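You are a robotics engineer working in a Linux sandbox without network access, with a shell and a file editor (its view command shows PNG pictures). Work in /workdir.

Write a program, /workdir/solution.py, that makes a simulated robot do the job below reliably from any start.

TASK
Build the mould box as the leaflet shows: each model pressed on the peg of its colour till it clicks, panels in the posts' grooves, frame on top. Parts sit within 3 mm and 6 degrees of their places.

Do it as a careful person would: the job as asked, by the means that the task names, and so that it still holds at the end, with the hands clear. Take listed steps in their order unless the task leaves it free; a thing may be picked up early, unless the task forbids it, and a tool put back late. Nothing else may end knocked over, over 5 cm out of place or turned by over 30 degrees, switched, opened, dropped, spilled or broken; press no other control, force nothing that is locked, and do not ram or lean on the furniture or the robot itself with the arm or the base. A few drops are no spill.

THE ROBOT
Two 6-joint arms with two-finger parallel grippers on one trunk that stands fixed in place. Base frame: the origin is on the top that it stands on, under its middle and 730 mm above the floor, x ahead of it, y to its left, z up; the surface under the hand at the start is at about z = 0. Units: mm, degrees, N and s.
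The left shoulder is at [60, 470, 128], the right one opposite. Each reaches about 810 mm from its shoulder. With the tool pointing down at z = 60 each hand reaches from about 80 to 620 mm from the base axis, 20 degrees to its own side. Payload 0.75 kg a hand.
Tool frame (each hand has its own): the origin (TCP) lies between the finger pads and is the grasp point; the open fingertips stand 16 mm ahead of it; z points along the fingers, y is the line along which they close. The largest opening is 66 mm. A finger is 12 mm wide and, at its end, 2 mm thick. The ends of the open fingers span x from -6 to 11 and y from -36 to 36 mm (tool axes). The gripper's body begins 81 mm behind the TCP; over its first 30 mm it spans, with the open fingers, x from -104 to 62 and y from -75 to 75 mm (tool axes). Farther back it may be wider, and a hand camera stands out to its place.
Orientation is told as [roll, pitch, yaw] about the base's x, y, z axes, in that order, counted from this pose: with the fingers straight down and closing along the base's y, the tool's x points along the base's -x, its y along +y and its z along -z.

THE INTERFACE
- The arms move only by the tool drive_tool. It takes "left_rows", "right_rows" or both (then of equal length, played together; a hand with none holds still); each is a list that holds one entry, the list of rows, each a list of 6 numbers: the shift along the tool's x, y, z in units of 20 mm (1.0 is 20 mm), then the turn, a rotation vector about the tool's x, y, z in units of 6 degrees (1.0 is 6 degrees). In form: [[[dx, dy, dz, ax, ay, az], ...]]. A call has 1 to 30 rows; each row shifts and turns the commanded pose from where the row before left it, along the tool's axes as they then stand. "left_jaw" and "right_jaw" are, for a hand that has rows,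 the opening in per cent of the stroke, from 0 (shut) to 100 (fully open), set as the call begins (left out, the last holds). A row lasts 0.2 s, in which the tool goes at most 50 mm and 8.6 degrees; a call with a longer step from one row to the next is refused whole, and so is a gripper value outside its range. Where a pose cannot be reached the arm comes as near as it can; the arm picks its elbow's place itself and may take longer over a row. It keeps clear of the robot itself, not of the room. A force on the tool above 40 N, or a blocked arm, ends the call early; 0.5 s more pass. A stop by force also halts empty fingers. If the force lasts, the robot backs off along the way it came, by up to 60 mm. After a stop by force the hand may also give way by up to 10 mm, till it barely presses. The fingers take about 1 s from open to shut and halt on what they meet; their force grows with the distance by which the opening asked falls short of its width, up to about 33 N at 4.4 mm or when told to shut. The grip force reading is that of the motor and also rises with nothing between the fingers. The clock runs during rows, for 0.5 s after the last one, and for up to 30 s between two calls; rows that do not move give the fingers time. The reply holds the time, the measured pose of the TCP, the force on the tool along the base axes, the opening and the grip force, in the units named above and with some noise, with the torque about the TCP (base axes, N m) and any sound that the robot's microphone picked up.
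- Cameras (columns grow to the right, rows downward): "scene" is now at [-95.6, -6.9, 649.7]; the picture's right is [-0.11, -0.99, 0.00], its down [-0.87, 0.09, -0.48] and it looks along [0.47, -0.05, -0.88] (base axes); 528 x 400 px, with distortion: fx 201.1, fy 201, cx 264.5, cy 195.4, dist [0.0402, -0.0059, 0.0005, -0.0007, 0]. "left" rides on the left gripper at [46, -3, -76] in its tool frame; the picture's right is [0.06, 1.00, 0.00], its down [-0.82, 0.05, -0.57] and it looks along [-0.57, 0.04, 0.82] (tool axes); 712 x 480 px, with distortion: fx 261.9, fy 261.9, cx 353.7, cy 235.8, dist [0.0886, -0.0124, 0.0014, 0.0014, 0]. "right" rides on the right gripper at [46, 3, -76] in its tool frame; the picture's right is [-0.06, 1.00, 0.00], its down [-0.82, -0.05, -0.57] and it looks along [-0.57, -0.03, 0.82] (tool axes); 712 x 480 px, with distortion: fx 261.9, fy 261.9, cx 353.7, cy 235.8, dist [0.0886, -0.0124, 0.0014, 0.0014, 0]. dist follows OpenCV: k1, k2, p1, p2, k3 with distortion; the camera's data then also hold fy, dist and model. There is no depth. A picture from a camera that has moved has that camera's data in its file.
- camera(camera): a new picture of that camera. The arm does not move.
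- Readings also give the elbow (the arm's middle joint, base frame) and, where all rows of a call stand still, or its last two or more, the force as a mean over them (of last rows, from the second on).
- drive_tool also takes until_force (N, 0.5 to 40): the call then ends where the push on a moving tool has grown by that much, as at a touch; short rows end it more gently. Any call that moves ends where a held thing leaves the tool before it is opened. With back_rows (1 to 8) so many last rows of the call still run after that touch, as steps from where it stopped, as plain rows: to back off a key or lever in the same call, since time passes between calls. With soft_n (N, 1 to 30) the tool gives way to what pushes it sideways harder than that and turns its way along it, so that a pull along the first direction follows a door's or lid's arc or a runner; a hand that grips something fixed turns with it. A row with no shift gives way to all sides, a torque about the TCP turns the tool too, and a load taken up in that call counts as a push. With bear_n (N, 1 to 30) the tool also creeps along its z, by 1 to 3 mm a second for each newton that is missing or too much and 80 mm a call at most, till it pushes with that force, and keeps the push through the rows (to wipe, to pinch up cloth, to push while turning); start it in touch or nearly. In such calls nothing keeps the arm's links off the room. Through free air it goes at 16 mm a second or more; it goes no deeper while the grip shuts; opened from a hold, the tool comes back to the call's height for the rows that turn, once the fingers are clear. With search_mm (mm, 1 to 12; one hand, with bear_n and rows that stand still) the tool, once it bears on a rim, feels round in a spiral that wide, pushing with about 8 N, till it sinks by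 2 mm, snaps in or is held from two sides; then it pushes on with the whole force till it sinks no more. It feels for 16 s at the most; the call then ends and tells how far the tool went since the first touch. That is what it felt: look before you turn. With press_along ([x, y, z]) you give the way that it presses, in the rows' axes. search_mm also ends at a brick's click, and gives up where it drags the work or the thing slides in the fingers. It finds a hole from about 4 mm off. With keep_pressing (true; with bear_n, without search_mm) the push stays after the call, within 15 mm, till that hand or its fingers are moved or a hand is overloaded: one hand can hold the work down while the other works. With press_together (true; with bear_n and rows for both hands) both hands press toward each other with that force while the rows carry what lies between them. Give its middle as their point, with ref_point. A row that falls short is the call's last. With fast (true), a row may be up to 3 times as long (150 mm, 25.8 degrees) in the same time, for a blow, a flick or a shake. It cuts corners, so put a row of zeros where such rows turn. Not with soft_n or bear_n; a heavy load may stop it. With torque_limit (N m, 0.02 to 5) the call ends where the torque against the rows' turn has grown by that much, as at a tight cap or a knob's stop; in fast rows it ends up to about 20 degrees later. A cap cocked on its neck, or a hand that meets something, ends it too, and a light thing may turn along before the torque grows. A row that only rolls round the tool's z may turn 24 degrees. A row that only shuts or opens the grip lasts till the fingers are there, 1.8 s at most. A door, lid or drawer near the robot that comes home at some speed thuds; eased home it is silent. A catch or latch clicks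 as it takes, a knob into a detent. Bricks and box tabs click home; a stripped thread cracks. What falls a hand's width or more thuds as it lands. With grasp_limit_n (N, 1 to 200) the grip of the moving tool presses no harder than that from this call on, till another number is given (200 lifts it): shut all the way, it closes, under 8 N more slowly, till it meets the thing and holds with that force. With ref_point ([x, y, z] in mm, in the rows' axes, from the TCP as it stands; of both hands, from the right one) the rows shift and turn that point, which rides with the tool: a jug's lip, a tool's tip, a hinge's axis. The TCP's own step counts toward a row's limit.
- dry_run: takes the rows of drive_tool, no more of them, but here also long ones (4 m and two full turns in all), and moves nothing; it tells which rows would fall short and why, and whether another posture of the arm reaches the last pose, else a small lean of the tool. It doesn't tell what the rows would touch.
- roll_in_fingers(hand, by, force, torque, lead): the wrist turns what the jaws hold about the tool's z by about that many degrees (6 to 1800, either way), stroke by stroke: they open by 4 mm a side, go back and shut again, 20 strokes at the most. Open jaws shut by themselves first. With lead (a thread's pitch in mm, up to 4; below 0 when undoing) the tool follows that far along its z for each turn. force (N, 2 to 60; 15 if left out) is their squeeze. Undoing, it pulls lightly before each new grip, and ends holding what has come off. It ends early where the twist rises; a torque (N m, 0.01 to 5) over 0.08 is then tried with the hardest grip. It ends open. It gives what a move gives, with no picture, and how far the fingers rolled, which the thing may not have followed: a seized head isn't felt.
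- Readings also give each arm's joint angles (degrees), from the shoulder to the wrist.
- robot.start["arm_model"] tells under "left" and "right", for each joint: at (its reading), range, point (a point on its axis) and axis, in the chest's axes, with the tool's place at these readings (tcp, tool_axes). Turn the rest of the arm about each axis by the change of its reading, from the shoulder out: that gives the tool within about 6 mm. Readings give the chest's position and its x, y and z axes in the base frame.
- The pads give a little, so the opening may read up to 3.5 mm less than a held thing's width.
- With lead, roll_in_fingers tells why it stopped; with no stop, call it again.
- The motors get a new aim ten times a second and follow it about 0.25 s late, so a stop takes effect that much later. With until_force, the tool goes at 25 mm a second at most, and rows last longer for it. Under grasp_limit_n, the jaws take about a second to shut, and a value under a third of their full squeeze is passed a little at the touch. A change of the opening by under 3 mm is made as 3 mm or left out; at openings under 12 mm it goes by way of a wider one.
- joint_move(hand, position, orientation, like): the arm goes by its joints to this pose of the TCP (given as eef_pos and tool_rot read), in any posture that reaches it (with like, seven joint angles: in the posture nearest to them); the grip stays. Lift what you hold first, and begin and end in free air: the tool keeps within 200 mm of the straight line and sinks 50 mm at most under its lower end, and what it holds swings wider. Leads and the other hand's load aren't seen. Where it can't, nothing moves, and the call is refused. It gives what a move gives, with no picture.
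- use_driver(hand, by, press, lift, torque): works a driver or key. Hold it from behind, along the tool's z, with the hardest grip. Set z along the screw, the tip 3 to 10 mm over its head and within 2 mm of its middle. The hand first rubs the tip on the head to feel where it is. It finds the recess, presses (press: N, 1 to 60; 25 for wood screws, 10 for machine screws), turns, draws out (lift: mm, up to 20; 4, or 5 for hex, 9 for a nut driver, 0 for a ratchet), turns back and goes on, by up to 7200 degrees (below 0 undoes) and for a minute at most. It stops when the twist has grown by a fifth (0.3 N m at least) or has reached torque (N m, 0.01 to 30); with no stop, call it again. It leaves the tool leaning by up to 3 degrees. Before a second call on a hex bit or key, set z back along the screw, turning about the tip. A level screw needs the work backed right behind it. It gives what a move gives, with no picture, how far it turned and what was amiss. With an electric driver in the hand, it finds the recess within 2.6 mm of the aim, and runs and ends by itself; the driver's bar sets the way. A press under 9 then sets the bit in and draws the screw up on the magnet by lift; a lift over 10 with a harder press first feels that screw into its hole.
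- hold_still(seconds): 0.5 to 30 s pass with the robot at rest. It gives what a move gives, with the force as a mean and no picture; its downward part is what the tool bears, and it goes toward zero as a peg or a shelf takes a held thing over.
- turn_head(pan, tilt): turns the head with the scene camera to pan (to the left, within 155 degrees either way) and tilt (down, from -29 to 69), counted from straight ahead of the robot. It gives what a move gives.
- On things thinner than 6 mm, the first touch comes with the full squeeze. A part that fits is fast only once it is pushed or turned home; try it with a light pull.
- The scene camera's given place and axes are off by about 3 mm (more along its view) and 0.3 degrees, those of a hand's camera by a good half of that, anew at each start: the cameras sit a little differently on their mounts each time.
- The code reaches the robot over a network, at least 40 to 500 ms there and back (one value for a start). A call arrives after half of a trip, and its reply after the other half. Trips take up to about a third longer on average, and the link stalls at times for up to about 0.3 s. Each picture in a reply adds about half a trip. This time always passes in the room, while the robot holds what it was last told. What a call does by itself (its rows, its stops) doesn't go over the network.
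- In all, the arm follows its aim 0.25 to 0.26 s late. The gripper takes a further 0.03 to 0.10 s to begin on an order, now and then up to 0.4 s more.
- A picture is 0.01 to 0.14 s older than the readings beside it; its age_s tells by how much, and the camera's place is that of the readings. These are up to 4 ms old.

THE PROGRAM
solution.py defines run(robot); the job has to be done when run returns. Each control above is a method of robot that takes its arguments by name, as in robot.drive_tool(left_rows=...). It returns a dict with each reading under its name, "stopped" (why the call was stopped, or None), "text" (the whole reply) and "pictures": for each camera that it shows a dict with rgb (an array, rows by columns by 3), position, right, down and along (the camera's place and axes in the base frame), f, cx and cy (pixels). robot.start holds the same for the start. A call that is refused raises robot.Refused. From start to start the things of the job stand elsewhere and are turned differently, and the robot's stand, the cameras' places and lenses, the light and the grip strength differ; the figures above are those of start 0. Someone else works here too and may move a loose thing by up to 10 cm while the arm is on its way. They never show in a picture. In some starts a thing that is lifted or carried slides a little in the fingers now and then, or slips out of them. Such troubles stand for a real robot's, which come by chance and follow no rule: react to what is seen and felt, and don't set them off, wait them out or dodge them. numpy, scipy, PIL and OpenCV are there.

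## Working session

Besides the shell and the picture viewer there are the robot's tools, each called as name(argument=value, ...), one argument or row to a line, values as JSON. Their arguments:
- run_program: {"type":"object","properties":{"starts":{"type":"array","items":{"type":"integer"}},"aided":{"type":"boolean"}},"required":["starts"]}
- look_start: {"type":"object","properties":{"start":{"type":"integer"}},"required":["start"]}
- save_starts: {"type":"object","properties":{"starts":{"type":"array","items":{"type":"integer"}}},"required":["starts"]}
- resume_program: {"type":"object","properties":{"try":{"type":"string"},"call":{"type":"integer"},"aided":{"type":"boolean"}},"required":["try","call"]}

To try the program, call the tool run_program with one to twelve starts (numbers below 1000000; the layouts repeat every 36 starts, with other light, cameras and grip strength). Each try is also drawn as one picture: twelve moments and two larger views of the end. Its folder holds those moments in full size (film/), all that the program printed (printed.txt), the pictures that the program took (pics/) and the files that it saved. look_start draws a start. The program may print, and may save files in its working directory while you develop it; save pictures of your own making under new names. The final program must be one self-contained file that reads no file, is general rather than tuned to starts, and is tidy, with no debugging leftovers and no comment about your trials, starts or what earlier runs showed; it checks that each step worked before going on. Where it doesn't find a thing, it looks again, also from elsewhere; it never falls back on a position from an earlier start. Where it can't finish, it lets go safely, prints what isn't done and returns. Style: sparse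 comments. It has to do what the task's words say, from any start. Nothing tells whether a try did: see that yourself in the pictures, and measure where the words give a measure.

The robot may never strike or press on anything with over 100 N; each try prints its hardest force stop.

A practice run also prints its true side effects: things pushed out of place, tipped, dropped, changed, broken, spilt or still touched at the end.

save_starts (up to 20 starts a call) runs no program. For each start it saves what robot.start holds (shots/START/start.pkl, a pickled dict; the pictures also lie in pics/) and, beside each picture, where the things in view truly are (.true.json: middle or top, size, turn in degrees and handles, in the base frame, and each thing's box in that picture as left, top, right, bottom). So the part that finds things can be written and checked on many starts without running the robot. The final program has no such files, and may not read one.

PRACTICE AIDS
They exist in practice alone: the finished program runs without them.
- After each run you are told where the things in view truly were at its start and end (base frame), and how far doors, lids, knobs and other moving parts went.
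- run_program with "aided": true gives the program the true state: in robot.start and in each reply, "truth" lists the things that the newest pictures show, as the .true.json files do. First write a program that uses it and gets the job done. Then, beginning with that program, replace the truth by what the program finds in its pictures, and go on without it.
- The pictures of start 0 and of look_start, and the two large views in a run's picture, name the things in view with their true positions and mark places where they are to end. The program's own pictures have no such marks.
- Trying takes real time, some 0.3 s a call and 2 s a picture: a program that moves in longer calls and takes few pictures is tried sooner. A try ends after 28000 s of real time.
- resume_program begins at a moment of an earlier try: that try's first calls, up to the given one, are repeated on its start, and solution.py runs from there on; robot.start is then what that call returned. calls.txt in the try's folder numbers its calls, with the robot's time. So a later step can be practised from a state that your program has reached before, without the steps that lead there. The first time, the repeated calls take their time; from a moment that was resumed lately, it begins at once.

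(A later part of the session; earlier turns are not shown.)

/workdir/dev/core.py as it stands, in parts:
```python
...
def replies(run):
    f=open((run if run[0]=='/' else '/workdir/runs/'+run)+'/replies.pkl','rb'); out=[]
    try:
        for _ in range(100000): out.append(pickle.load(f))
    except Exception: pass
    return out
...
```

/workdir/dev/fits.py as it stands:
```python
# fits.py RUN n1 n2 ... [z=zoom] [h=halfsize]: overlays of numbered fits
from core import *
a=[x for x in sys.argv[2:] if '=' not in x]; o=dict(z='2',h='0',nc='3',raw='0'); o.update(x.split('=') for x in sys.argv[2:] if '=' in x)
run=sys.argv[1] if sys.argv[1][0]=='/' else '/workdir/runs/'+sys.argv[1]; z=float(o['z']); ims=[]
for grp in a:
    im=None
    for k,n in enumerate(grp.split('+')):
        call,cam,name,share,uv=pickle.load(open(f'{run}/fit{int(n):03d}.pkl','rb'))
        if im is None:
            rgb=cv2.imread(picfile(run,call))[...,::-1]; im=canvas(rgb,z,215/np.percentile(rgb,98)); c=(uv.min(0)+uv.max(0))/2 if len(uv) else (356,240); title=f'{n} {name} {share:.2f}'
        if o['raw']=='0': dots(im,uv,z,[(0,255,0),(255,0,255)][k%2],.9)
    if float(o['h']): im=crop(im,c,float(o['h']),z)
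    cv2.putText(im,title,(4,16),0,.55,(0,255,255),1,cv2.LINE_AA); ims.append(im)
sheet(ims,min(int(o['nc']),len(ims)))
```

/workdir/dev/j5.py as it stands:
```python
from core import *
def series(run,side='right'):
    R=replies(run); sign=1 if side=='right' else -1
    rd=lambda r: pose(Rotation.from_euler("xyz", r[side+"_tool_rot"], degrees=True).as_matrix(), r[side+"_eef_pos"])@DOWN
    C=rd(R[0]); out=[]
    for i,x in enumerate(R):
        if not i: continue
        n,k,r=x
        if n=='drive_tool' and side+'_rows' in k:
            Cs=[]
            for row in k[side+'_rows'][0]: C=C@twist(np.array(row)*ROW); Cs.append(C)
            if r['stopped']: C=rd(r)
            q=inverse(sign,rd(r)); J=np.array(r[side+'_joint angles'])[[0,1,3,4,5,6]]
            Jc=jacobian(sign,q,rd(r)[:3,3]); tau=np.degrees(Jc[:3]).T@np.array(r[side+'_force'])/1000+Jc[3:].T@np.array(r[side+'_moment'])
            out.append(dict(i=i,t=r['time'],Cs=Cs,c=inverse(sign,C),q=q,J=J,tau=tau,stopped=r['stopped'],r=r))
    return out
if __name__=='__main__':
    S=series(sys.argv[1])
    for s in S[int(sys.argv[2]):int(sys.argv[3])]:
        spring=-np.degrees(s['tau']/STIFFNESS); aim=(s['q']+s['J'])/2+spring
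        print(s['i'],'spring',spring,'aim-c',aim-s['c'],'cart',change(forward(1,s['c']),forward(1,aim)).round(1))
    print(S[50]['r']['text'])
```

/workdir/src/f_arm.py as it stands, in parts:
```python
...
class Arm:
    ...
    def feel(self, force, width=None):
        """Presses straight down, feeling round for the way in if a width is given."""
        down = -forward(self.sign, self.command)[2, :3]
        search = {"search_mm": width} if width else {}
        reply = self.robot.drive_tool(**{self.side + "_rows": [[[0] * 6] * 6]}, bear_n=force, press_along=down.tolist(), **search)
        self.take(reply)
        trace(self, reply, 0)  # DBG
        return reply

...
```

```bash
cd /workdir && for s in 1 6; do echo "--- $s"; grep -v 'short \[' runs/014_start$s/log.txt | awk '/== cask/{f=1} f' | grep -v '   \. [rl] [0-9]* .*w [0-9.]* *$' | cut -c1-260; done
```

```text
--- 1
  41  132.9 == cask
  44  143.3 fit 19 cask 0.71 240 [ 340.74 -433.84    8.27]
  44  143.3 plan cask 1.88 1 0 [339.6  -52.19  16.23] lean 41.02 38.00
  46  150.5 fit 20 cask 0.58 309 [ 338.78 -432.91    8.96]
  52  161.0 gripped 22.40 24.20 [ 0.91 -0.39  0.33  1.66  4.68 -0.6 ]
  56  172.6 fit 21 held cask 0.70 311 [-15.94  -0.01  25.57] [-0.65 -0.05  1.38 -0.07 -2.93 -0.07]
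  56  172.6 fit 22 base 0.85 1489 [338.8  -49.03  16.13] [-0.81  3.16 -0.1   0.06  0.05 -0.08]
  56  172.6 line up [ 0.24 -2.36 19.02 -2.63  0.    0.18]
  61  179.8 fit 23 held cask 0.68 311 [-16.     0.01  25.5 ] [ 0.02 -0.03 -0.02 -0.07 -0.17 -0.07]
  61  179.8 fit 24 base 0.86 1608 [338.72 -49.2   16.11] [-0.07 -0.17  0.11  0.01 -0.03 -0.  ]
  61  179.8 line up [ 0.58  1.23  1.93 -2.59  0.02  1.14]
  66  186.6 fit 25 held cask 0.71 311 [-15.99   0.03  25.51] [ 0.    0.01  0.   -0.01  0.02 -0.01]
  66  186.6 fit 26 base 0.87 1614 [338.88 -49.1   16.04] [ 0.15  0.1   0.04 -0.04 -0.03 -0.03]
  66  186.6 line up [-0.19  0.55  0.67 -2.8  -0.35  1.81]
  66  186.6 == cask
  67  188.9 lowered 3.00 [ 0.2   2.15  7.24 -2.47  0.41  0.95] [2.  1.3 1.2] False
  68  188.9 fit 27 held cask 0.71 309 [-16.02  -0.02  25.54] [-0.03  0.01  0.03  0.08 -0.01  0.09]
  68  188.9 fit 28 base 0.86 1635 [338.94 -48.9   16.19] [ 0.06  0.2   0.19 -0.   -0.09  0.02]
  68  188.9 seen [ 0.08  1.95  7.05 -2.5   0.59  0.92]
  69  197.9    . r 0 [339.8 -56.   43.7] F [ 0.33  1.94 10.62] w 22.40 stopped in row 6 (right hand): it sank and bears again, or is held from two sides; the commanded pose is now the measured one the right tool went since the first touch: [-0.5, -4.8, -8.7] h
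  69  197.9 felt [ 2.11 -0.05 -1.62 -0.46 -1.56  2.24] [ 0.33  1.94 10.62] False
  71  198.8 fit 29 held cask 0.59 317 [-13.93  -0.28  23.69] [ 1.8   0.3  -2.03  0.77  0.66  0.8 ]
  71  198.8 fit 30 base 0.88 1553 [339.08 -49.24  16.07] [ 0.14 -0.34  0.07 -0.04 -0.07 -0.02]
  71  198.8 seen [ 1.58  0.16  1.21  0.23 -0.66  2.44]
  74  202.3 fit 31 base 0.79 1761 [338.8  -48.97  16.01] [-0.28  0.26  0.01 -0.12  0.04 -0.02]
  74  202.3 fit 32 seated cask 0.63 280 [338.95 -50.28  17.61] [ 0.16 -1.3   1.6  -1.76 -0.29  0.  ]
  74  202.3 == buoy
  78  213.7 fit 33 buoy 0.66 367 [ 119.3  -206.63   12.5 ]
  78  213.7 plan buoy 2.38 1 0 [368.14 -24.83  16.  ] lean 52.11 38.00
  81  224.1 fit 34 buoy 0.70 479 [ 119.89 -208.43   13.37]
  84  229.6 gripped 23.60 25.60 [-0.49  0.23  0.26 -0.08  0.04  0.23]
  88  240.7 fit 35 held buoy 0.49 682 [-3.77 -0.02 21.89] [-1.41  0.05  0.05  0.17 11.23  0.11]
  88  240.7 fit 36 base 0.79 1520 [338.41 -48.83  15.9 ] [-0.38  0.14 -0.1   0.14 -0.21 -0.05]
  88  240.7 line up [ 3.58  0.56 21.99  7.54 -8.58 -0.04]
  93  250.2 fit 37 held buoy 0.50 681 [-3.92 -0.05 22.04] [-0.02  0.02  0.17  0.14 -0.33  0.07]
  93  250.2 fit 38 base 0.81 2091 [339.03 -48.99  16.34] [ 0.62 -0.15  0.34 -0.06 -0.1   0.05]
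  93  250.2 line up [ 0.67  0.76  0.56  0.48 -0.2  -5.64]
  97  256.6 fit 39 held buoy 0.49 682 [-3.93 -0.09 21.94] [ 0.07  0.04 -0.08  0.19 -0.21  0.1 ]
  97  256.6 fit 40 base 0.81 2116 [338.98 -48.91  16.33] [-0.05  0.08  0.33 -0.04 -0.09  0.01]
  97  256.6 line up [ 0.29  0.19  0.77  0.3   0.21 -5.45]
  97  256.6 == buoy
  98  259.9 lowered 3.00 [ 1.54  1.09  8.93  0.17 -0.22 -4.36] [-1.5 -3.8  0.5] False
  99  259.9 fit 41 held buoy 0.50 682 [-3.94 -0.14 21.94] [ 0.01  0.01 -0.    0.13 -0.05  0.07]
  99  259.9 fit 42 base 0.79 2029 [338.85 -49.05  15.96] [-0.13 -0.15 -0.04 -0.07 -0.14  0.01]
  99  259.9 seen [ 1.64  1.26  9.29  0.28 -0.06 -4.37]
 100  276.9    . r 0 [364.  -27.3  40.7] F [-2.01 -3.84 11.62] w 23.60 stopped in row 6 (right hand): it sank and bears again, or is held from two sides; the commanded pose is now the measured one the right tool went since the first touch: [-1.4, -0.9, -4.5] s
 100  276.9 felt [ 1.48  1.07  3.13  0.16 -0.67 -5.22] [-2.01 -3.84 11.62] False
 102  277.8 fit 43 held buoy 0.51 700 [-3.88 -0.15 21.04] [ 0.21  0.04 -0.87  0.13 -0.4   0.07]
 102  277.8 fit 44 base 0.80 2138 [338.88 -49.1   16.12] [ 0.03 -0.04  0.12 -0.14 -0.1  -0.02]
 102  277.8 seen [ 1.26  1.    4.38  0.11 -0.2  -5.29]
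 105  282.4 fit 45 base 0.67 2645 [338.84 -49.22  16.23] [-0.05 -0.12  0.23 -0.08 -0.13 -0.02]
 105  282.4 fit 46 seated buoy 0.59 590 [368.02 -25.11  21.78] [-0.17 -0.03  5.51  0.36  0.57  0.  ]
 105  282.4 == capstan
 109  294.2 fit 47 capstan 0.68 458 [ 425.36 -382.21   13.28]
 109  294.2 plan capstan 7.72 1 None [ 262.71 -252.71   13.16] lean 2.95 3.00
 112  308.0 fit 48 capstan 0.71 595 [ 425.4  -382.09   12.88]
 117  316.4 gripped 22.40 24.00 [-0.82  1.21 -0.    0.39 -0.45 -0.08]
 120  325.4 fit 49 held capstan 0.75 721 [-8.49  0.05  9.34] [ 0.17 -0.05  0.33 -0.   -0.39 -0.66]
 124  332.5 set down [ 0.23  0.53 -0.05 -1.82  1.02  0.6 ] [-1.9 -3.9 -2.4]
 128  337.1 fit 50 capstan 0.66 588 [ 265.41 -249.72   13.22]
 128  337.1 == capstan
 128  337.1 plan capstan 3.20 1 0 [309.49 -73.35  16.  ] lean 48.06 45.00
 131  345.7 fit 51 capstan 0.71 497 [ 266.   -249.97   12.42]
 135  352.5 gripped 22.40 24.00 [ 0.19  0.44 -0.25  1.06  0.28  0.05]
 139  366.4 fit 52 held capstan 0.59 557 [-6.67 -0.1  17.91] [-0.35 -0.31  0.21 -0.48 -0.2  -0.49]
 139  366.4 fit 53 base 0.72 2048 [338.6  -48.47  16.19] [-0.24  0.75  0.19 -0.16  0.16 -0.01]
 139  366.4 line up [ 0.71 -2.32 17.99 -0.62 -0.19 -0.11]
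 141  368.8 fit 54 held capstan 0.63 557 [-6.78  0.02 17.7 ] [ 0.01  0.06 -0.16 -0.15 -0.38 -0.16]
 141  368.8 fit 55 base 0.67 2044 [338.76 -48.45  15.95] [ 0.16  0.02 -0.05 -0.09  0.03  0.03]
 141  368.8 line up [-0.33  0.19  0.54 -0.57  0.93 -0.65]
 141  368.8 == capstan
 142  371.2 lowered 3.00 [ 0.21 -0.01  2.96 -0.13  0.76 -1.65] [-0.5 -1.  -0.2] False
 143  371.2 fit 56 held capstan 0.58 557 [-6.75  0.04 17.71] [ 0.    0.01  0.01 -0.03  0.08 -0.03]
 143  371.2 fit 57 base 0.66 2089 [338.6  -48.68  15.7 ] [-0.16 -0.23 -0.3  -0.07  0.08  0.06]
 143  371.2 seen [ 0.37  0.23  3.2  -0.19  0.62 -1.71]
 144  389.4    . r 0 [301.1 -74.1  31.6] F [ 0.7  -2.88 10.82] w 22.40 stopped in row 6 (right hand): it sank and bears again, or is held from two sides; the commanded pose is now the measured one the right tool went since the first touch: [-1.0, -0.8, -1.6] h
 144  389.4 felt [-0.13 -0.22 -1.39  1.43 -0.9  -4.42] [ 0.7  -2.88 10.82] False
 146  390.2 fit 58 held capstan 0.51 592 [-7.58  0.1  14.65] [ 0.75 -0.19 -2.37 -0.55 -5.22 -0.62]
 146  390.2 fit 59 base 0.64 2176 [338.18 -49.04  16.07] [-0.42 -0.36  0.07  0.03  0.04  0.13]
 146  390.2 seen [-2.31  0.11  0.12 -0.23  4.17 -4.39]
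 149  394.5 fit 60 base 0.68 2950 [338.04 -49.09  15.82] [-0.14 -0.05 -0.18 -0.1   0.06 -0.12]
 149  394.5 fit 61 seated capstan 0.59 434 [308.06 -73.55  15.69] [-0.67 -0.28 -0.2  -0.25  1.06 -0.  ]
 149  394.5 == post
--- 6
  41  141.2 == cask
  44  155.9 fit 19 cask 0.81 257 [   3.84 -194.04    8.53]
  44  155.9 plan cask 1.29 1 0 [332.16 -43.54  16.22] lean 34.18 45.00
  47  166.3 fit 20 cask 0.76 319 [   5.67 -193.85    9.52]
  51  173.8 gripped 22.30 24.20 [-0.75 -0.32 -0.57 -0.39  0.16 -0.2 ]
  54  183.2 fit 21 held cask 0.70 315 [-14.05   0.13  25.57] [-0.53  0.03  1.07 -0.15 -2.63 -0.16]
  54  183.2 fit 22 base 0.89 1533 [329.41 -42.95  16.08] [-2.75  0.59 -0.14 -0.    0.2   0.3 ]
  54  183.2 line up [ 1.14 -0.5  16.81  1.37  2.04 -0.16]
  59  190.4 fit 23 held cask 0.72 318 [-14.18   0.2   25.64] [-0.08  0.01  0.1  -0.09 -0.13 -0.1 ]
  59  190.4 fit 24 base 0.85 1631 [329.52 -42.96  16.22] [ 0.11 -0.    0.22  0.05  0.21  0.01]
  59  190.4 line up [-0.57 -0.9  -1.08  0.57  0.33 -1.06]
  62  194.1 fit 25 held cask 0.71 307 [-14.23   0.17  25.69] [-0.    0.09  0.08  0.16 -0.11  0.19]
  62  194.1 fit 26 base 0.87 1608 [329.64 -43.    16.26] [ 0.12 -0.04  0.26  0.06  0.23  0.  ]
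  62  194.1 line up [ 0.42  0.26 -0.43  0.61  0.28 -0.29]
  62  194.1 == cask
  63  196.7 lowered 3.00 [-0.02  0.77  6.74  0.37  0.43  0.01] [-1.  -3.8 -0.1] False
  64  196.7 fit 27 held cask 0.69 318 [-14.21   0.16  25.64] [ 0.01 -0.03 -0.06 -0.03  0.02 -0.03]
  64  196.7 fit 28 base 0.87 1620 [329.5  -42.85  16.25] [-0.14  0.15  0.25  0.05  0.15 -0.  ]
  64  196.7 seen [0.1  0.64 6.81 0.34 0.51 0.02]
  65  206.2    . r 0 [327.2 -36.6  42. ] F [-2.9  -1.68 13.12] w 22.60 stopped in row 6 (right hand): it sank and bears again, or is held from two sides; the commanded pose is now the measured one the right tool went since the first touch: [5.1, 0.2, -8.7] sto
  65  206.2 felt [ 5.82  1.8  -2.05  1.46 -0.95  0.01] [-2.9  -1.68 13.12] False
  67  207.1 fit 29 held cask 0.43 446 [-1.63  0.01 19.87] [ 5.2  -0.26 -8.64 -0.17 15.52 -0.14]
  67  207.1 fit 30 base 0.89 1560 [329.5  -42.85  16.22] [-0.01 -0.    0.22  0.04  0.26  0.01]
  67  207.1 seen [  9.16  -0.89  11.27  -7.21 -13.87  -0.25]
  70  212.3 fit 31 base 0.85 1999 [329.54 -42.93  15.97] [ 0.04 -0.08 -0.03 -0.07  0.24  0.07]
  70  212.3 fit 32 seated cask 0.76 284 [328.62 -43.55  19.81] [-0.93 -0.62  3.84 -1.81  0.77  0.  ]
  70  212.3 == buoy
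  73  220.3 fit 33 buoy 0.85 366 [  78.98 -215.42   12.91]
  73  220.3 plan buoy 2.12 1 0 [293.42 -31.14  16.  ] lean 45.07 45.00
  76  231.5 fit 34 buoy 0.77 461 [  81.15 -215.6    13.45]
  79  237.4 gripped 23.60 25.60 [-0.45 -0.37  0.14 -0.42  0.44 -0.03]
  83  247.9 fit 35 held buoy 0.63 523 [-7.9   0.12 19.16] [ 0.24  0.26 -0.61  0.3   0.06  0.31]
  83  247.9 fit 36 base 0.80 1517 [329.53 -42.44  16.09] [-0.01  0.49  0.09  0.06  0.29 -0.09]
  83  247.9 line up [-1.63  1.1  20.22  0.64 -0.58  0.01]
  88  255.2 fit 37 held buoy 0.62 523 [-7.97  0.17 19.23] [-0.05  0.01  0.07 -0.1  -0.05 -0.1 ]
  88  255.2 fit 38 base 0.73 1457 [329.57 -42.68  15.97] [ 0.04 -0.24 -0.03  0.1   0.4   0.  ]
  88  255.2 line up [-1.23  1.04  0.36 -0.46 -0.54 -0.53]
  93  262.1 fit 39 held buoy 0.66 523 [-7.95  0.17 19.22] [ 0.01 -0.   -0.01 -0.    0.02 -0.  ]
  93  262.1 fit 40 base 0.76 1508 [329.37 -42.93  15.86] [-0.2  -0.25 -0.14  0.03  0.28  0.1 ]
  93  262.1 line up [ 0.04 -0.26  0.88 -0.53 -0.48 -1.03]
  93  262.1 == buoy
  94  264.7 lowered 3.00 [ 0.34  1.02  8.82 -0.01 -0.7  -1.18] [-0.2 -0.1  2. ] False
  95  264.7 fit 41 held buoy 0.66 523 [-7.95  0.15 19.23] [-0.   -0.01  0.01  0.03 -0.01  0.03]
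  95  264.7 fit 42 base 0.73 1482 [329.45 -42.64  16.09] [ 0.07  0.29  0.09 -0.    0.24  0.01]
  95  264.7 seen [ 0.29  0.75  8.61  0.06 -0.68 -1.19]
  96  274.1    . r 0 [286.2 -26.   37.1] F [-3.1   1.06 11.  ] w 23.60 stopped in row 6 (right hand): it sank and bears again, or is held from two sides; the commanded pose is now the measured one the right tool went since the first touch: [-0.7, -0.7, -6.6] h
  96  274.1 felt [ 0.07  0.92  1.98  1.55 -1.94 -0.9 ] [-3.1   1.06 11.  ] False
  98  275.1 fit 43 held buoy 0.68 529 [-7.85  0.41 18.96] [ 0.32 -0.11 -0.17 -0.76 -0.65 -0.78]
  98  275.1 fit 44 base 0.70 1445 [329.63 -42.64  16.13] [ 0.19  0.    0.13  0.26  0.22 -0.12]
  98  275.1 seen [-0.43  0.48  2.06  0.63 -0.73 -0.58]
 101  279.3 fit 45 base 0.74 2268 [329.57 -42.82  15.99] [-0.07 -0.18 -0.01  0.04  0.23  0.06]
 101  279.3 fit 46 seated buoy 0.59 444 [292.74 -30.52  19.66] [-0.71  0.48  3.52  0.08 -0.4  -0.  ]
 101  279.3 == capstan
 104  287.2 fit 47 capstan 0.89 422 [ 133.64 -112.45   13.18]
 104  287.2 plan capstan 3.23 1 0 [365.68 -54.64  16.  ] lean 47.98 45.00
 106  295.9 fit 48 capstan 0.85 464 [ 133.6  -111.32   12.91]
 110  303.1 gripped 22.60 24.00 [-0.04 -0.03 -0.35  0.07  0.22  0.2 ]
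 114  316.4 fit 49 held capstan 0.71 545 [-7.32  0.25 18.02] [-0.78  0.1   0.39 -0.36 -1.7  -0.38]
 114  316.4 fit 50 base 0.80 2470 [329.99 -42.43  15.95] [ 0.43  0.39 -0.05  0.04 -0.18  0.03]
 114  316.4 line up [ 0.2   0.17 19.38 -1.24 -1.07  0.08]
 119  323.7 fit 51 held capstan 0.71 552 [-7.36  0.23 17.92] [ 0.01  0.   -0.08  0.03 -0.16  0.04]
 119  323.7 fit 52 base 0.75 2964 [329.98 -42.56  15.98] [-0.01 -0.13 -0.02  0.08 -0.13 -0.07]
 119  323.7 line up [ 0.78  0.69  1.33 -2.06 -0.24 -0.04]
 124  330.9 fit 53 held capstan 0.68 551 [-7.34  0.24 17.86] [ 0.02 -0.01 -0.06 -0.04 -0.01 -0.04]
 124  330.9 fit 54 base 0.74 2986 [330.09 -42.45  15.94] [ 0.11  0.1  -0.06  0.09 -0.19  0.05]
 124  330.9 line up [ 0.59  0.48  1.43 -2.1  -0.87  0.55]
 124  330.9 == capstan
 125  333.7 lowered 3.00 [-0.31  0.85  4.94 -2.11 -0.51  0.76] [-3.3 -2.5  0.8] False
 126  333.7 fit 55 held capstan 0.71 555 [-7.49  0.09 18.01] [ 0.03 -0.05  0.23  0.24 -0.56  0.26]
 126  333.7 fit 56 base 0.72 3106 [329.79 -42.45  16.16] [-0.3   0.01  0.16  0.05 -0.15 -0.  ]
 126  333.7 seen [-0.16  0.82  4.52 -2.7  -0.33  0.76]
 127  346.6    . r 0 [365.3 -48.   30.9] F [-1.34  0.05 11.23] w 22.60 stopped in row 6 (right hand): it sank and bears again, or is held from two sides; the commanded pose is now the measured one the right tool went since the first touch: [-1.9, 10.3, -6.8] s
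 127  346.6 felt [-2.12 14.03 -3.03 -0.96 -1.93  1.3 ] [-1.34  0.05 11.23] False
 129  347.6 fit 57 held capstan 0.41 300 [-20.42  -0.87  11.88] [-14.57  -0.84  -6.73   0.26   5.11   0.26]
 129  347.6 fit 58 base 0.69 2720 [329.93 -42.45  16.04] [ 0.14  0.    0.04  0.   -0.18  0.05]
 129  347.6 seen [ 0.34  0.81 -8.29  4.04 -0.54  1.43]
 132  353.0 fit 59 base 0.76 2426 [329.89 -42.61  15.77] [-0.04 -0.16 -0.23  0.08 -0.15  0.01]
 132  353.0 fit 60 seated capstan 0.37 358 [366.24 -54.85  15.89] [ 0.22 -0.47  0.05 -1.21 -1.05 -0.01]
 132  353.0 == post
```

View /workdir/runs/014_start6/film.png

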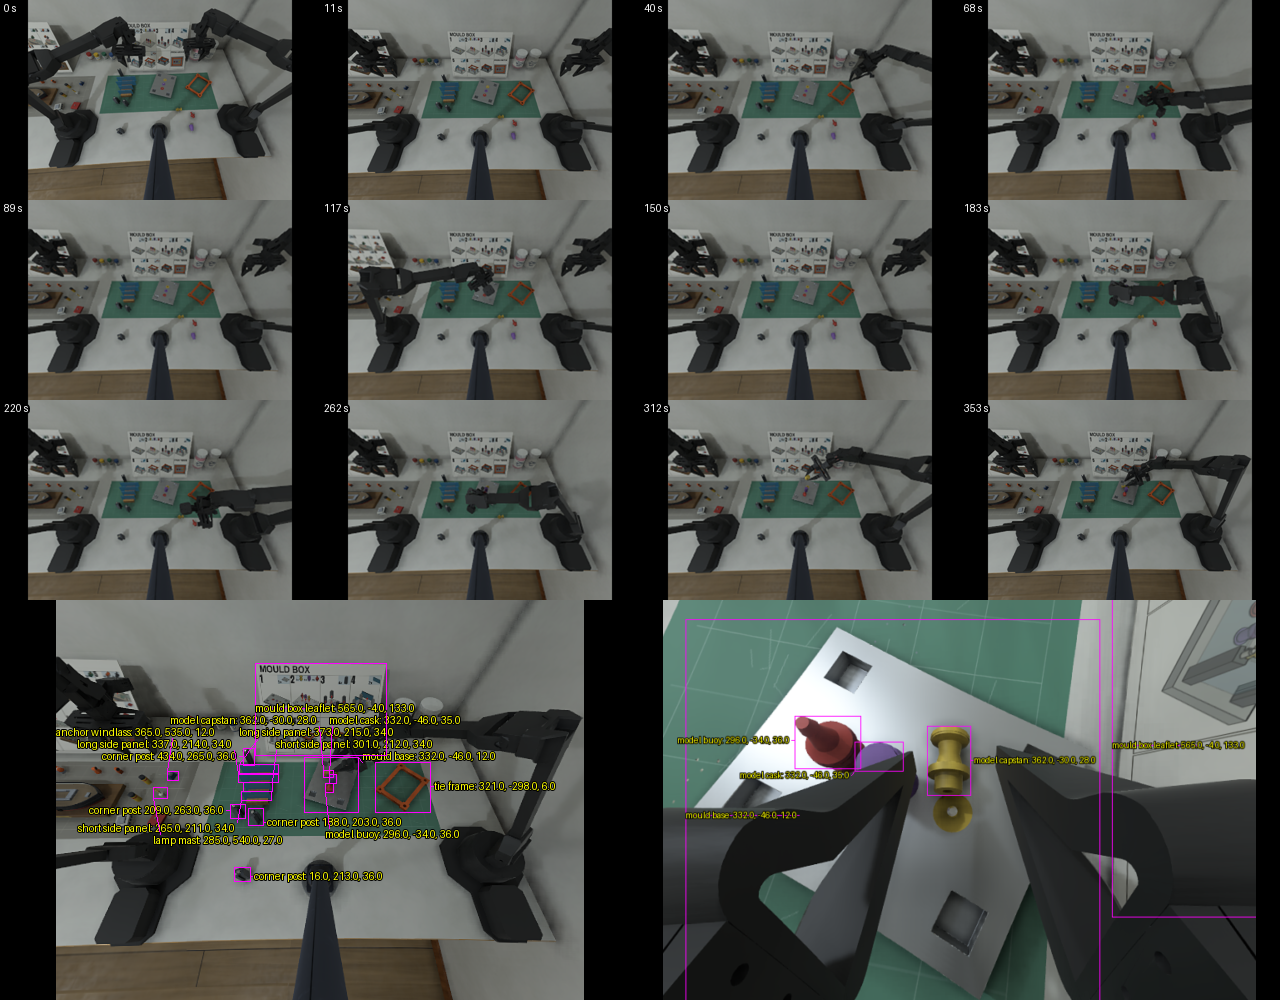

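```bash
cd /workdir/dev && python3 - <<'E'
from core import *
for run in ['014_start1','014_start6','014_start13']:
    R=replies(run)
    for i,r in enumerate(R):
        if i and 'bear_n' in r[1]:
            print(run,i,r[1]['press_along'],[l for l in r[2]['text'].split('\n') if not l.startswith(('left','chest','head','right_j','right_el'))], [k for k in r[2] if not k.startswith(('left','right'))])
        elif i and ('sound' in r[2].get('text','') or 'click' in r[2].get('text','')): print(run,i,'SOUND',r[2]['text'][-200:])
E
grep -v 'short \[' ../runs/014_start13/log.txt | awk '/== cask/{f=1} f' | grep -v '   \. ' | grep -v ' base ' | cut -c1-160; python3 fits.py 014_start6 25 27 29 32 53 55 57 43 46 z=3.5 h=55
```

```text
014_start1 69 [-0.6987351324439273, 0.040866889587348985, 0.714212231779898] ['time: 197.9', 'right_eef_pos: [339.6, -59.5, 46.4]', 'right_tool_rot: [-2.0, 46.3, -95.9]', 'right_force: [-0.8, -2.3, 2.4]', 'right_mean force: [0.33, 1.94, 10.62]', 'right_moment: [0.06, -0.14, -0.13]', 'right_grip_width: 22.4', 'right_grasp_force: 33.3', "right joints allow a turn about the tool's z of: [90.0, -250.0]", 'the right tool went since the first touch: [-0.5, -4.8, -8.7]', 'heard: snap', 'stopped in row 6 (right hand): it sank and bears again, or is held from two sides; the commanded pose is now the measured one'] ['stopped', 'text', 'time', 'the right tool went since the first touch', 'chest position', 'chest axes', 'head pan, tilt', 'heard', 'stopped in row 6 (right hand)', 'truth', 'pictures']
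014_start1 100 [-0.440759431839302, 0.0001517492653909133, 0.8976252560043395] ['time: 276.9', 'right_eef_pos: [367.0, -40.4, 37.5]', 'right_tool_rot: [1.0, 25.8, -148.5]', 'right_force: [-1.3, -2.7, 0.3]', 'right_mean force: [-2.01, -3.84, 11.62]', 'right_moment: [0.24, -0.16, 0.07]', 'right_grip_width: 23.6', 'right_grasp_force: 33.4', "right joints allow a turn about the tool's z of: [310.0, -30.0]", 'the right tool went since the first touch: [-1.4, -0.9, -4.5]', 'stopped in row 6 (right hand): it sank and bears again, or is held from two sides; the commanded pose is now the measured one'] ['stopped', 'text', 'time', 'the right tool went since the first touch', 'chest position', 'chest axes', 'head pan, tilt', 'stopped in row 6 (right hand)', 'truth', 'pictures']
014_start1 144 [-0.7098419139914615, 0.025987747401981266, 0.7038814489144528] ['time: 389.4', 'right_eef_pos: [308.6, -88.6, 32.0]', 'right_tool_rot: [-2.5, 46.8, 179.3]', 'right_force: [1.2, -1.5, 0.8]', 'right_mean force: [0.7, -2.88, 10.82]', 'right_moment: [0.1, 0.03, 0.12]', 'right_grip_width: 22.4', 'right_grasp_force: 33.5', "right joints allow a turn about the tool's z of: [230.0, -110.0]", 'the right tool went since the first touch: [-1.0, -0.8, -1.6]', 'heard: snap', 'stopped in row 6 (right hand): it sank and bears again, or is held from two sides; the commanded pose is now the measured one'] ['stopped', 'text', 'time', 'the right tool went since the first touch', 'chest position', 'chest axes', 'head pan, tilt', 'heard', 'stopped in row 6 (right hand)', 'truth', 'pictures']
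014_start6 65 [-0.7461447159485437, 0.04437469142485858, 0.6643033566248295] ['time: 206.2', 'right_eef_pos: [330.2, -36.7, 45.1]', 'right_tool_rot: [-4.1, 49.1, 143.7]', 'right_force: [0.0, -0.5, 1.5]', 'right_mean force: [-2.9, -1.68, 13.12]', 'right_moment: [0.07, -0.11, 0.09]', 'right_grip_width: 22.6', 'right_grasp_force: 24.1', "right joints allow a turn about the tool's z of: [230.0, -110.0]", 'the right tool went since the first touch: [5.1, 0.2, -8.7]', 'stopped in row 6 (right hand): it sank and bears again, or is held from two sides; the commanded pose is now the measured one'] ['stopped', 'text', 'time', 'the right tool went since the first touch', 'chest position', 'chest axes', 'head pan, tilt', 'stopped in row 6 (right hand)', 'truth', 'pictures']
014_start6 96 [-0.7275078705011812, 0.04060342909925764, 0.6848968242766338] ['time: 274.1', 'right_eef_pos: [289.4, -25.9, 40.1]', 'right_tool_rot: [-4.2, 47.2, 142.8]', 'right_force: [0.3, 1.8, -0.1]', 'right_mean force: [-3.1, 1.06, 11.0]', 'right_moment: [-0.03, 0.05, 0.02]', 'right_grip_width: 23.6', 'right_grasp_force: 23.8', "right joints allow a turn about the tool's z of: [230.0, -120.0]", 'the right tool went since the first touch: [-0.7, -0.7, -6.6]', 'heard: snap', 'stopped in row 6 (right hand): it sank and bears again, or is held from two sides; the commanded pose is now the measured one'] ['stopped', 'text', 'time', 'the right tool went since the first touch', 'chest position', 'chest axes', 'head pan, tilt', 'heard', 'stopped in row 6 (right hand)', 'truth', 'pictures']
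014_start6 127 [-0.7018200201032271, -0.012367298466138297, 0.7122469440516789] ['time: 346.6', 'right_eef_pos: [363.5, -50.0, 28.2]', 'right_tool_rot: [1.9, 45.4, -74.9]', 'right_force: [-1.7, -2.3, 1.0]', 'right_mean force: [-1.34, 0.05, 11.23]', 'right_moment: [-0.02, -0.11, -0.1]', 'right_grip_width: 22.6', 'right_grasp_force: 24.1', "right joints allow a turn about the tool's z of: [100.0, -240.0]", 'the right tool went since the first touch: [-1.9, 10.3, -6.8]', 'stopped in row 6 (right hand): it sank and bears again, or is held from two sides; the commanded pose is now the measured one'] ['stopped', 'text', 'time', 'the right tool went since the first touch', 'chest position', 'chest axes', 'head pan, tilt', 'stopped in row 6 (right hand)', 'truth', 'pictures']
014_start13 80 [-0.6227680694263333, -0.05301947753345601, 0.7806080109152589] ['time: 239.1', 'right_eef_pos: [203.7, 38.5, 47.4]', 'right_tool_rot: [3.8, 39.8, -69.9]', 'right_force: [0.9, 7.4, 12.7]', 'right_mean force: [1.01, 1.83, 10.44]', 'right_moment: [-0.05, 0.27, 0.26]', 'right_grip_width: 22.5', 'right_grasp_force: 32.5', "right joints allow a turn about the tool's z of: [70.0, -270.0]", 'the right tool went since the first touch: [-0.4, -0.5, -1.9]'] ['stopped', 'text', 'time', 'the right tool went since the first touch', 'chest position', 'chest axes', 'head pan, tilt', 'truth', 'pictures']
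014_start13 110 [-0.6423216690451952, 0.009209969133379372, 0.7663798339880539] ['time: 316.9', 'right_eef_pos: [214.0, 77.3, 41.3]', 'right_tool_rot: [-0.8, 40.7, -117.8]', 'right_force: [-2.3, -10.4, 13.0]', 'right_mean force: [-0.02, -1.88, 10.62]', 'right_moment: [0.19, -0.02, 0.12]', 'right_grip_width: 23.5', 'right_grasp_force: 33.3', "right joints allow a turn about the tool's z of: [310.0, -40.0]", 'the right tool went since the first touch: [4.3, 6.2, -6.4]'] ['stopped', 'text', 'time', 'the right tool went since the first touch', 'chest position', 'chest axes', 'head pan, tilt', 'truth', 'pictures']
  41  134.4 == cask
  44  146.6 fit 19 cask 0.95 222 [ 394.89 -245.35    8.5 ]
  44  146.6 plan cask 5.67 1 None [317.85 -27.85   8.53] lean 10.98 11.00
  47  161.1 fit 20 cask 0.77 320 [ 394.97 -245.15    8.47]
  51  167.6 gripped 22.60 24.20 [-0.14  0.11 -0.8  -0.87  0.23 -0.14]
  54  175.5 fit 21 held cask 0.71 339 [-19.53  -0.02   9.48] [ 0.03 -0.04  0.09  0.   -0.99 -0.06]
  56  179.2 set down [-0.27  0.53 -0.    0.24  1.47  0.28] [-4.3 -6.6 -1.8]
  60  183.6 fit 22 cask 0.81 311 [319.2  -25.54   7.89]
  60  183.6 == cask
  60  183.6 plan cask 1.26 1 0 [197.52  40.97  16.66] lean 41.24 38.00
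  63  192.0 fit 23 cask 0.66 286 [317.4  -26.54   8.18]
  66  197.1 gripped 22.50 24.20 [-0.57 -0.   -0.07  0.65  0.7  -0.15]
  70  210.5 fit 24 held cask 0.65 335 [-10.34  -0.18  24.81] [ 0.7   0.14 -1.36  0.52 -0.55  0.42]
  70  210.5 line up [-1.76  1.03 17.7  -0.77  0.4   0.34]
  75  217.1 fit 26 held cask 0.67 329 [-10.27  -0.11  24.76] [-0.03 -0.01 -0.08 -0.14  0.23 -0.11]
  75  217.1 line up [-0.51 -0.54  0.03 -1.43 -1.11  2.28]
  77  218.8 fit 28 held cask 0.64 335 [-10.36  -0.12  24.78] [ 0.01  0.01  0.05  0.04 -0.23  0.03]
  77  218.8 line up [ 0.32 -0.22  0.14 -1.82 -0.51  0.9 ]
  77  218.8 == cask
  78  221.0 lowered 3.00 [ 0.17  1.81  8.04 -1.3  -0.64  1.29] [2.2 0.8 1.3] False
  79  221.0 fit 30 held cask 0.66 329 [-10.39  -0.12  24.72] [ 0.02 -0.   -0.04 -0.01 -0.1  -0.01]
  79  221.0 seen [ 0.18  1.72  8.13 -1.35 -0.73  1.35]
  80  239.1 felt [ 0.44  4.67  6.22  0.76 -0.74 -0.03] [ 1.01  1.83 10.44] False
  82  239.9 fit 32 held cask 0.52 371 [-8.24  0.36 38.94] [-1.57  0.91 12.97  0.79  8.4   0.56]
  82  239.9 seen [-2.11 15.17 -3.45  8.46  2.7   0.1 ]
  85  244.6 fit 35 seated cask 0.22 268 [199.5   37.3   16.11] [ 0.44 -0.97  0.11 -3.47 -0.69 -0.02]
  85  244.6 == buoy
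  89  255.9 fit 36 buoy 0.87 381 [ 152.75 -234.16   12.59]
  89  255.9 plan buoy 4.31 1 0 [216.52  72.02  16.  ] lean 52.03 38.00
  92  266.4 fit 37 buoy 0.67 482 [ 149.2  -235.66   13.84]
  98  275.8 gripped 23.50 25.60 [-0.78  1.12 -1.39  0.37  0.33  0.57]
 102  290.5 fit 38 held buoy 0.60 502 [-6.94  0.04 24.24] [-0.5   0.03  1.68 -0.02 -0.1  -0.01]
 102  290.5 line up [-0.04  0.51 18.49  0.4   0.05 -0.19]
 107  296.8 fit 40 held buoy 0.62 502 [-6.94  0.03 24.25] [ 0.01 -0.01  0.01  0.   -0.02  0.  ]
 107  296.8 line up [-0.23  0.19  0.91 -0.6   0.34 -0.26]
 107  296.8 == buoy
 108  298.9 lowered 3.00 [ 0.22  0.67  8.64 -0.39  0.37 -0.32] [-0.3 -3.7  3. ] False
 109  298.9 fit 42 held buoy 0.62 498 [-7.33  0.04 24.05] [ 0.26 -0.02 -0.   -0.05 -1.55 -0.04]
 109  298.9 seen [ 0.05  0.21  8.36 -1.85  1.01 -0.32]
 110  316.9 felt [ 5.59  9.11  1.3  -0.03  0.37 -1.32] [-0.02 -1.88 10.62] False
 112  317.7 fit 44 held buoy 0.48 516 [-12.24  -0.36  17.23] [  8.08  -0.14   2.44   0.33 -37.     0.58]
 112  317.7 seen [  2.01   3.98   3.32 -32.38  18.2   -1.3 ]
 115  322.5 fit 47 seated buoy 0.18 529 [216.47  72.49  14.14] [ 0.13  1.43 -1.89  1.83  0.27 -0.  ]
 115  322.5 == capstan
 119  333.2 fit 48 capstan 0.78 471 [  66.19 -304.82   12.68]
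 119  333.2 plan capstan 3.25 1 0 [181.35   3.59  16.  ] lean 47.96 45.00
 122  343.6 fit 49 capstan 0.80 513 [  64.8  -304.58   11.99]
 128  354.3 gripped 0.00 24.00 [ -9.85  11.35 -37.57  -3.04  -4.01   2.53]
 129  355.5 !! TROUBLE Trouble the fingers missed the capstan
 129  355.5 == capstan
 132  364.5 fit 50 capstan 0.74 339 [  66.58 -304.96   12.83]
 132  364.5 plan capstan 3.25 1 0 [181.35   3.59  16.  ] lean 48.04 45.00
 135  374.1 fit 51 capstan 0.79 474 [  64.57 -304.62   11.71]
 141  391.6 gripped 0.00 24.00 [-29.63  38.55 -87.96 -10.62 -16.85   9.47]
 142  393.0 !! TROUBLE Trouble the fingers missed the capstan
```

View /workdir/view/a.png

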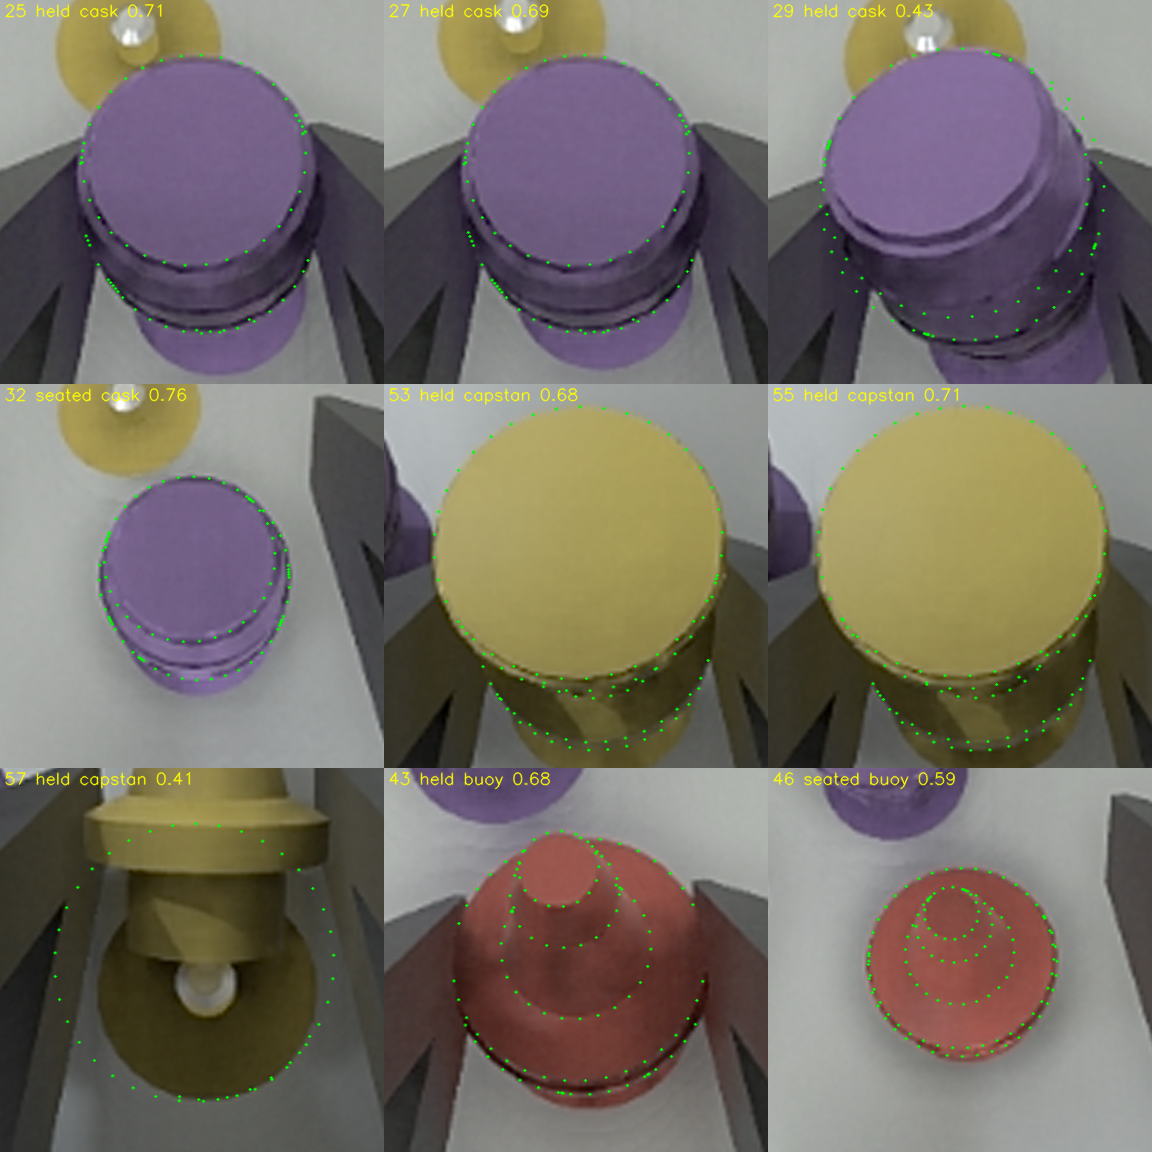

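```bash
cd /workdir && awk '$1>=119 && $1<=129' runs/014_start13/log.txt | cut -c1-200; echo; awk '$1>=54 && $1<=63' runs/014_start6/log.txt | grep -v ' fit ' | cut -c1-200;  awk '$1>=83 && $1<=94' runs/014_start6/log.txt | grep -v ' fit ' | cut -c1-200; cat dev/ikfit.py | head -50
```

```text
 119  333.2 fit 48 capstan 0.78 471 [  66.19 -304.82   12.68]
 119  333.2 plan capstan 3.25 1 0 [181.35   3.59  16.  ] lean 47.96 45.00
 120  342.8    . r 34 [ 103.8 -313.2   58.2] F [1.3 1.4 4. ] w 38.50 
 121  343.6    . r 34 [ 104.7 -312.7   47.1] F [1.9 0.6 5.2] w 38.50 
 121  343.6    . short [-0.38  1.64 -0.01 -0.03 -0.93 -0.88] way [-1  1  1  1 -1 -1] cart [ 1.32 -0.79 -5.77 -0.2   0.33 -0.05]
 122  343.6 fit 49 capstan 0.80 513 [  64.8  -304.58   11.99]
 123  344.9    . r 6 [ 104.5 -312.8   46.9] F [ 2.2 -0.1  5.5] w 38.50 
 123  344.9    . short [ 3.42  3.63  3.39  3.84 -6.66 -2.53] way [ 1  1  1  1 -1 -1] cart [-18.07   3.42 -22.91  -0.18   0.12  -0.15]
 124  346.3    . r 9 [ 103.5 -316.2   49.6] F [ 2.  -1.2  3.9] w 38.50 
 124  346.3    . short [ 5.17  4.2   4.33  5.62 -9.68 -3.56] way [ 1  1  1  1 -1 -1] cart [-22.17   8.   -30.29   0.53  -1.23  -0.16]
 125  347.9    . r 9 [ 104.1 -321.3   51.6] F [2.1 0.6 5.2] w 38.50 
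 125  347.9    . short [  6.21   3.32   4.82   6.73 -11.51  -4.27] way [ 1  1  1  1 -1 -1] cart [-22.72  13.08 -32.31   1.94  -3.06  -0.12]
 126  350.4    . r 9 [  98.5 -325.2   53.1] F [-0.9 -0.9 -1.6] w 38.50 
 126  350.4    . short [  6.2    2.79   4.41   7.03 -12.78  -4.78] way [ 1  1  1  1 -1 -1] cart [-17.14  17.   -33.82   3.07  -5.04  -0.43]
 127  352.9    . r 9 [  99.2 -324.1   51.9] F [-0.7 -0.1 -2.3] w 38.50 
 127  352.9    . short [  5.98   2.47   4.59   6.95 -12.46  -4.76] way [ 1  1  1  1 -1 -1] cart [-17.86  15.9  -32.6    3.07  -4.88  -0.5 ]
 128  354.3    . r 1 [  99.7 -323.9   51.8] F [-1.94 -0.84 -2.14] w 0.00 
 128  354.3 gripped 0.00 24.00 [ -9.85  11.35 -37.57  -3.04  -4.01   2.53]
 129  355.5    . r 1 [ 100.2 -323.5   51.9] F [-2.05 -0.8  -1.78] w 39.00 
 129  355.5 !! TROUBLE Trouble the fingers missed the capstan
 129  355.5 == capstan

  54  183.2 line up [ 1.14 -0.5  16.81  1.37  2.04 -0.16]
  55  185.8    . r 6 [322.5 -38.6  51.7] F [ 0.7  0.2 -1.2] w 22.30 
  55  185.8    . short [ 0.13 -0.2   0.04 -0.01 -0.07 -0.1 ] way [ 1  1  0 -1  0  1] cart [-0.88  0.92  1.48  0.14 -0.01  0.25]
  56  187.3    . r 4 [321.7 -38.7  51.3] F [-1.2 -4.9 -1.5] w 22.30 
  56  187.3    . short [-0.   -0.27 -0.01  0.06 -0.16 -0.19] way [ 0 -1  0  1 -1  0] cart [0.08 0.83 1.96 0.28 0.07 0.2 ]
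  57  188.8    . r 4 [321.7 -38.4  51.3] F [ 0.5  1.4 -2.1] w 22.30 
  57  188.8    . short [-0.   -0.07 -0.26 -0.03  0.18 -0.21] way [ 0 -1  0  0 -1 -1] cart [ 0.27  0.61  1.94  0.05 -0.04  0.04]
  58  190.4    . r 4 [321.4 -38.8  52.5] F [ 3.7 12.7 -1.3] w 22.30 
  58  190.4    . short [-0.01 -0.01 -0.18 -0.06 -0.   -0.39] way [ 0 -1  0  0  0  1] cart [ 0.41  0.73  0.93 -0.07  0.05  0.28]
  59  190.4 line up [-0.57 -0.9  -1.08  0.57  0.33 -1.06]
  60  192.6    . r 4 [321.5 -38.5  53. ] F [-0.2 -2.8 -1.6] w 22.30 
  60  192.6    . short [-0.02  0.01 -0.18 -0.03  0.01  0.12] way [ 0  0 -1 -1  0 -1] cart [ 0.38  0.59  0.68  0.21 -0.11 -0.1 ]
  61  194.1    . r 4 [322.4 -37.7  53.2] F [ 1.7  5.2 -1. ] w 22.30 
  61  194.1    . short [ 0.01  0.03 -0.03  0.08  0.1  -0.09] way [ 0  0  0 -1 -1  0] cart [-0.38 -0.2  -0.21 -0.12  0.11 -0.02]
  62  194.1 line up [ 0.42  0.26 -0.43  0.61  0.28 -0.29]
  62  194.1 == cask
  63  196.7    . r 6 [322.  -37.1  50.9] F [-1.  -3.8 -0.1] w 22.30 
  63  196.7    . short [-0.06  0.41  0.03  0.   -0.1  -0.07] way [ 0  1  0  0 -1 -1] cart [ 0.34 -0.64 -3.77 -0.39  0.16  0.05]
  63  196.7 lowered 3.00 [-0.02  0.77  6.74  0.37  0.43  0.01] [-1.  -3.8 -0.1] False
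  83  247.9 line up [-1.63  1.1  20.22  0.64 -0.58  0.01]
  84  250.6    . r 6 [286.4 -25.1  46. ] F [ 0.7  3.5 -0.6] w 23.60 
  84  250.6    . short [-0.02 -0.04  0.34 -0.03 -0.27 -0.01] way [ 0  1  0 -1 -1  1] cart [ 0.09 -0.58 -1.26 -0.09  0.06  0.17]
  85  252.1    . r 4 [286.6 -24.7  46. ] F [-0.6 -7.4 -0.1] w 23.60 
  85  252.1    . short [-0.02  0.18 -0.01  0.09  0.1  -0.14] way [ 0  1  0  0  0 -1] cart [-0.18 -0.66 -1.54 -0.32  0.16 -0.02]
  86  253.7    . r 4 [284.7 -24.6  45. ] F [-0.8 -0.6 -1.2] w 23.60 
  86  253.7    . short [-0.23 -0.01  0.13 -0.11 -0.08 -0.01] way [-1  0  0  1  0  1] cart [ 2.01 -1.14 -0.31 -0.09 -0.07 -0.13]
  87  255.2    . r 4 [285.6 -25.   45.2] F [-1.2 -7.9 -1.4] w 23.60 
  87  255.2    . short [-0.16  0.01  0.01  0.01  0.01 -0.13] way [-1  0  0  0  0 -1] cart [ 1.22 -0.76 -0.19 -0.11  0.07 -0.08]
  88  255.2 line up [-1.23  1.04  0.36 -0.46 -0.54 -0.53]
  89  257.5    . r 4 [286.  -25.   45.4] F [-1.8 -6.8 -2.2] w 23.60 
  89  257.5    . short [-0.16  0.01  0.08  0.12 -0.01 -0.01] way [-1  0  0  1  0  1] cart [ 0.89 -1.   -0.66 -0.06  0.13 -0.19]
  90  259.0    . r 4 [286.4 -25.1  45.3] F [-1.  -0.2 -0.9] w 23.60 
  90  259.0    . short [-0.15 -0.03  0.07  0.2  -0.01 -0.2 ] way [-1  0  0  1  0  0] cart [ 0.54 -0.85 -0.48 -0.11  0.27 -0.07]
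  91  260.6    . r 4 [286.8 -26.8  45.3] F [-1.2 -6.8 -1.5] w 23.60 
  91  260.6    . short [-0.01  0.03 -0.08  0.09 -0.2   0.11] way [ 0  0  1 -1  0 -1] cart [ 0.04  0.82 -0.43  0.28  0.05 -0.  ]
  92  262.1    . r 4 [286.7 -26.5  45.5] F [-1.8 -5.1 -1.7] w 23.60 
  92  262.1    . short [ 0.01  0.    0.1  -0.1  -0.27  0.  ] way [ 0  0  0  0 -1  0] cart [ 0.28  0.51 -0.53  0.1  -0.05  0.21]
  93  262.1 line up [ 0.04 -0.26  0.88 -0.53 -0.48 -1.03]
  93  262.1 == buoy
  94  264.7    . r 6 [286.9 -25.3  44. ] F [-0.2 -0.1  2. ] w 23.60 
  94  264.7    . short [-0.01  0.67  0.01  0.04 -0.08  0.11] way [ 0  1  0  0 -1  1] cart [-0.18 -0.85 -5.84 -0.52  0.14 -0.06]
  94  264.7 lowered 3.00 [ 0.34  1.02  8.82 -0.01 -0.7  -1.18] [-0.2 -0.1  2. ] False
from j5 import *
def segments(run,side):
    sign=1 if side=='right' else -1; S=series(run,side); segs=[]; cur=[]
    for s in S:
        cs=inverse(sign,np.array(s['Cs']))
        if len(cs)>8 or (cur and abs(cs[-1]-cur[0][0][-1]).max()>9):
            if len(cur)>4: segs.append(cur)
            cur=[]
        cur.append((cs,(s['J']*2+s['q'])/3 if 0 else s['J']))
    if len(cur)>4: segs.append(cur)
    out=[]
    for g in segs:
        q=g[len(g)//2][0][-1]; J=jacobian(sign,q,forward(sign,q)[:3,3]); J[:3]*=57.3/1000
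        out.append((J,q,g,sign))
    return out
def simulate(seg,w,lam,tp,tr,sub,gain=1.,first=False,P=np.array([.12,1.05,.38,.1,.1,.1])):
    J,q0,g,sign=seg; W=np.repeat([1,w],3); A=J*W[:,None]; G=gain*np.linalg.solve(A.T@A+lam*np.eye(6),A.T@A)
    a=g[0][0][0].copy(); prev=a.copy(); q=a.copy(); pred=[]
    al=1-np.exp(-.2/sub/np.array([.134,.075,.081,.087,.17,.115]))
    for cs,_ in g:
        for c in cs:
            for t in range(1,sub+1):
                ct=prev+(c-prev)*t/sub
                if abs(c-prev).max()>1e-5:
                  for it in range(30):
                    e=J@(ct-a)
                    if (it or not first) and e[:3]@e[:3]<(tp*.0573)**2 and e[3:]@e[3:]<tr*tr: break
                    a=a+G@(ct-a)
                q=q+al*(np.clip(q,a-P,a+P)-q)
            prev=c
        q=q+.85*(np.clip(q,a-P,a+P)-q); pred.append(q)
    r=np.array([j for _,j in g])[1:]-np.array(pred)[1:]
    return r-r.mean(0)
def score(segs,*a,**k):
    r=np.vstack([simulate(s,*a,**k) for s in segs]); return np.sqrt((r**2).mean(0))
if __name__=='__main__':
    segs=[s for run in('013_start1','013_start6','013_start13') for side in('right','left') for s in segments(run,side)]
    print(len(segs)); print('exact',score(segs,1,1e-9,.01,.01,1))
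    res=[]
    for w in(.1,.2,.3,.5,1):
      for lam in(1e-4,1e-3,2.5e-3,1e-2,3e-2):
        for tp,tr in((1,.57),(.5,.57),(1,.3),(2,1.15)):
          for sub in(1,2):
            s=score(segs[::2],w,lam,tp,tr,sub); res.append((norm(s[[0,3,4,5]]),w,lam,tp,tr,sub,s))
    for r in sorted(res,key=lambda r:r[0])[:14]: print(*r)
```

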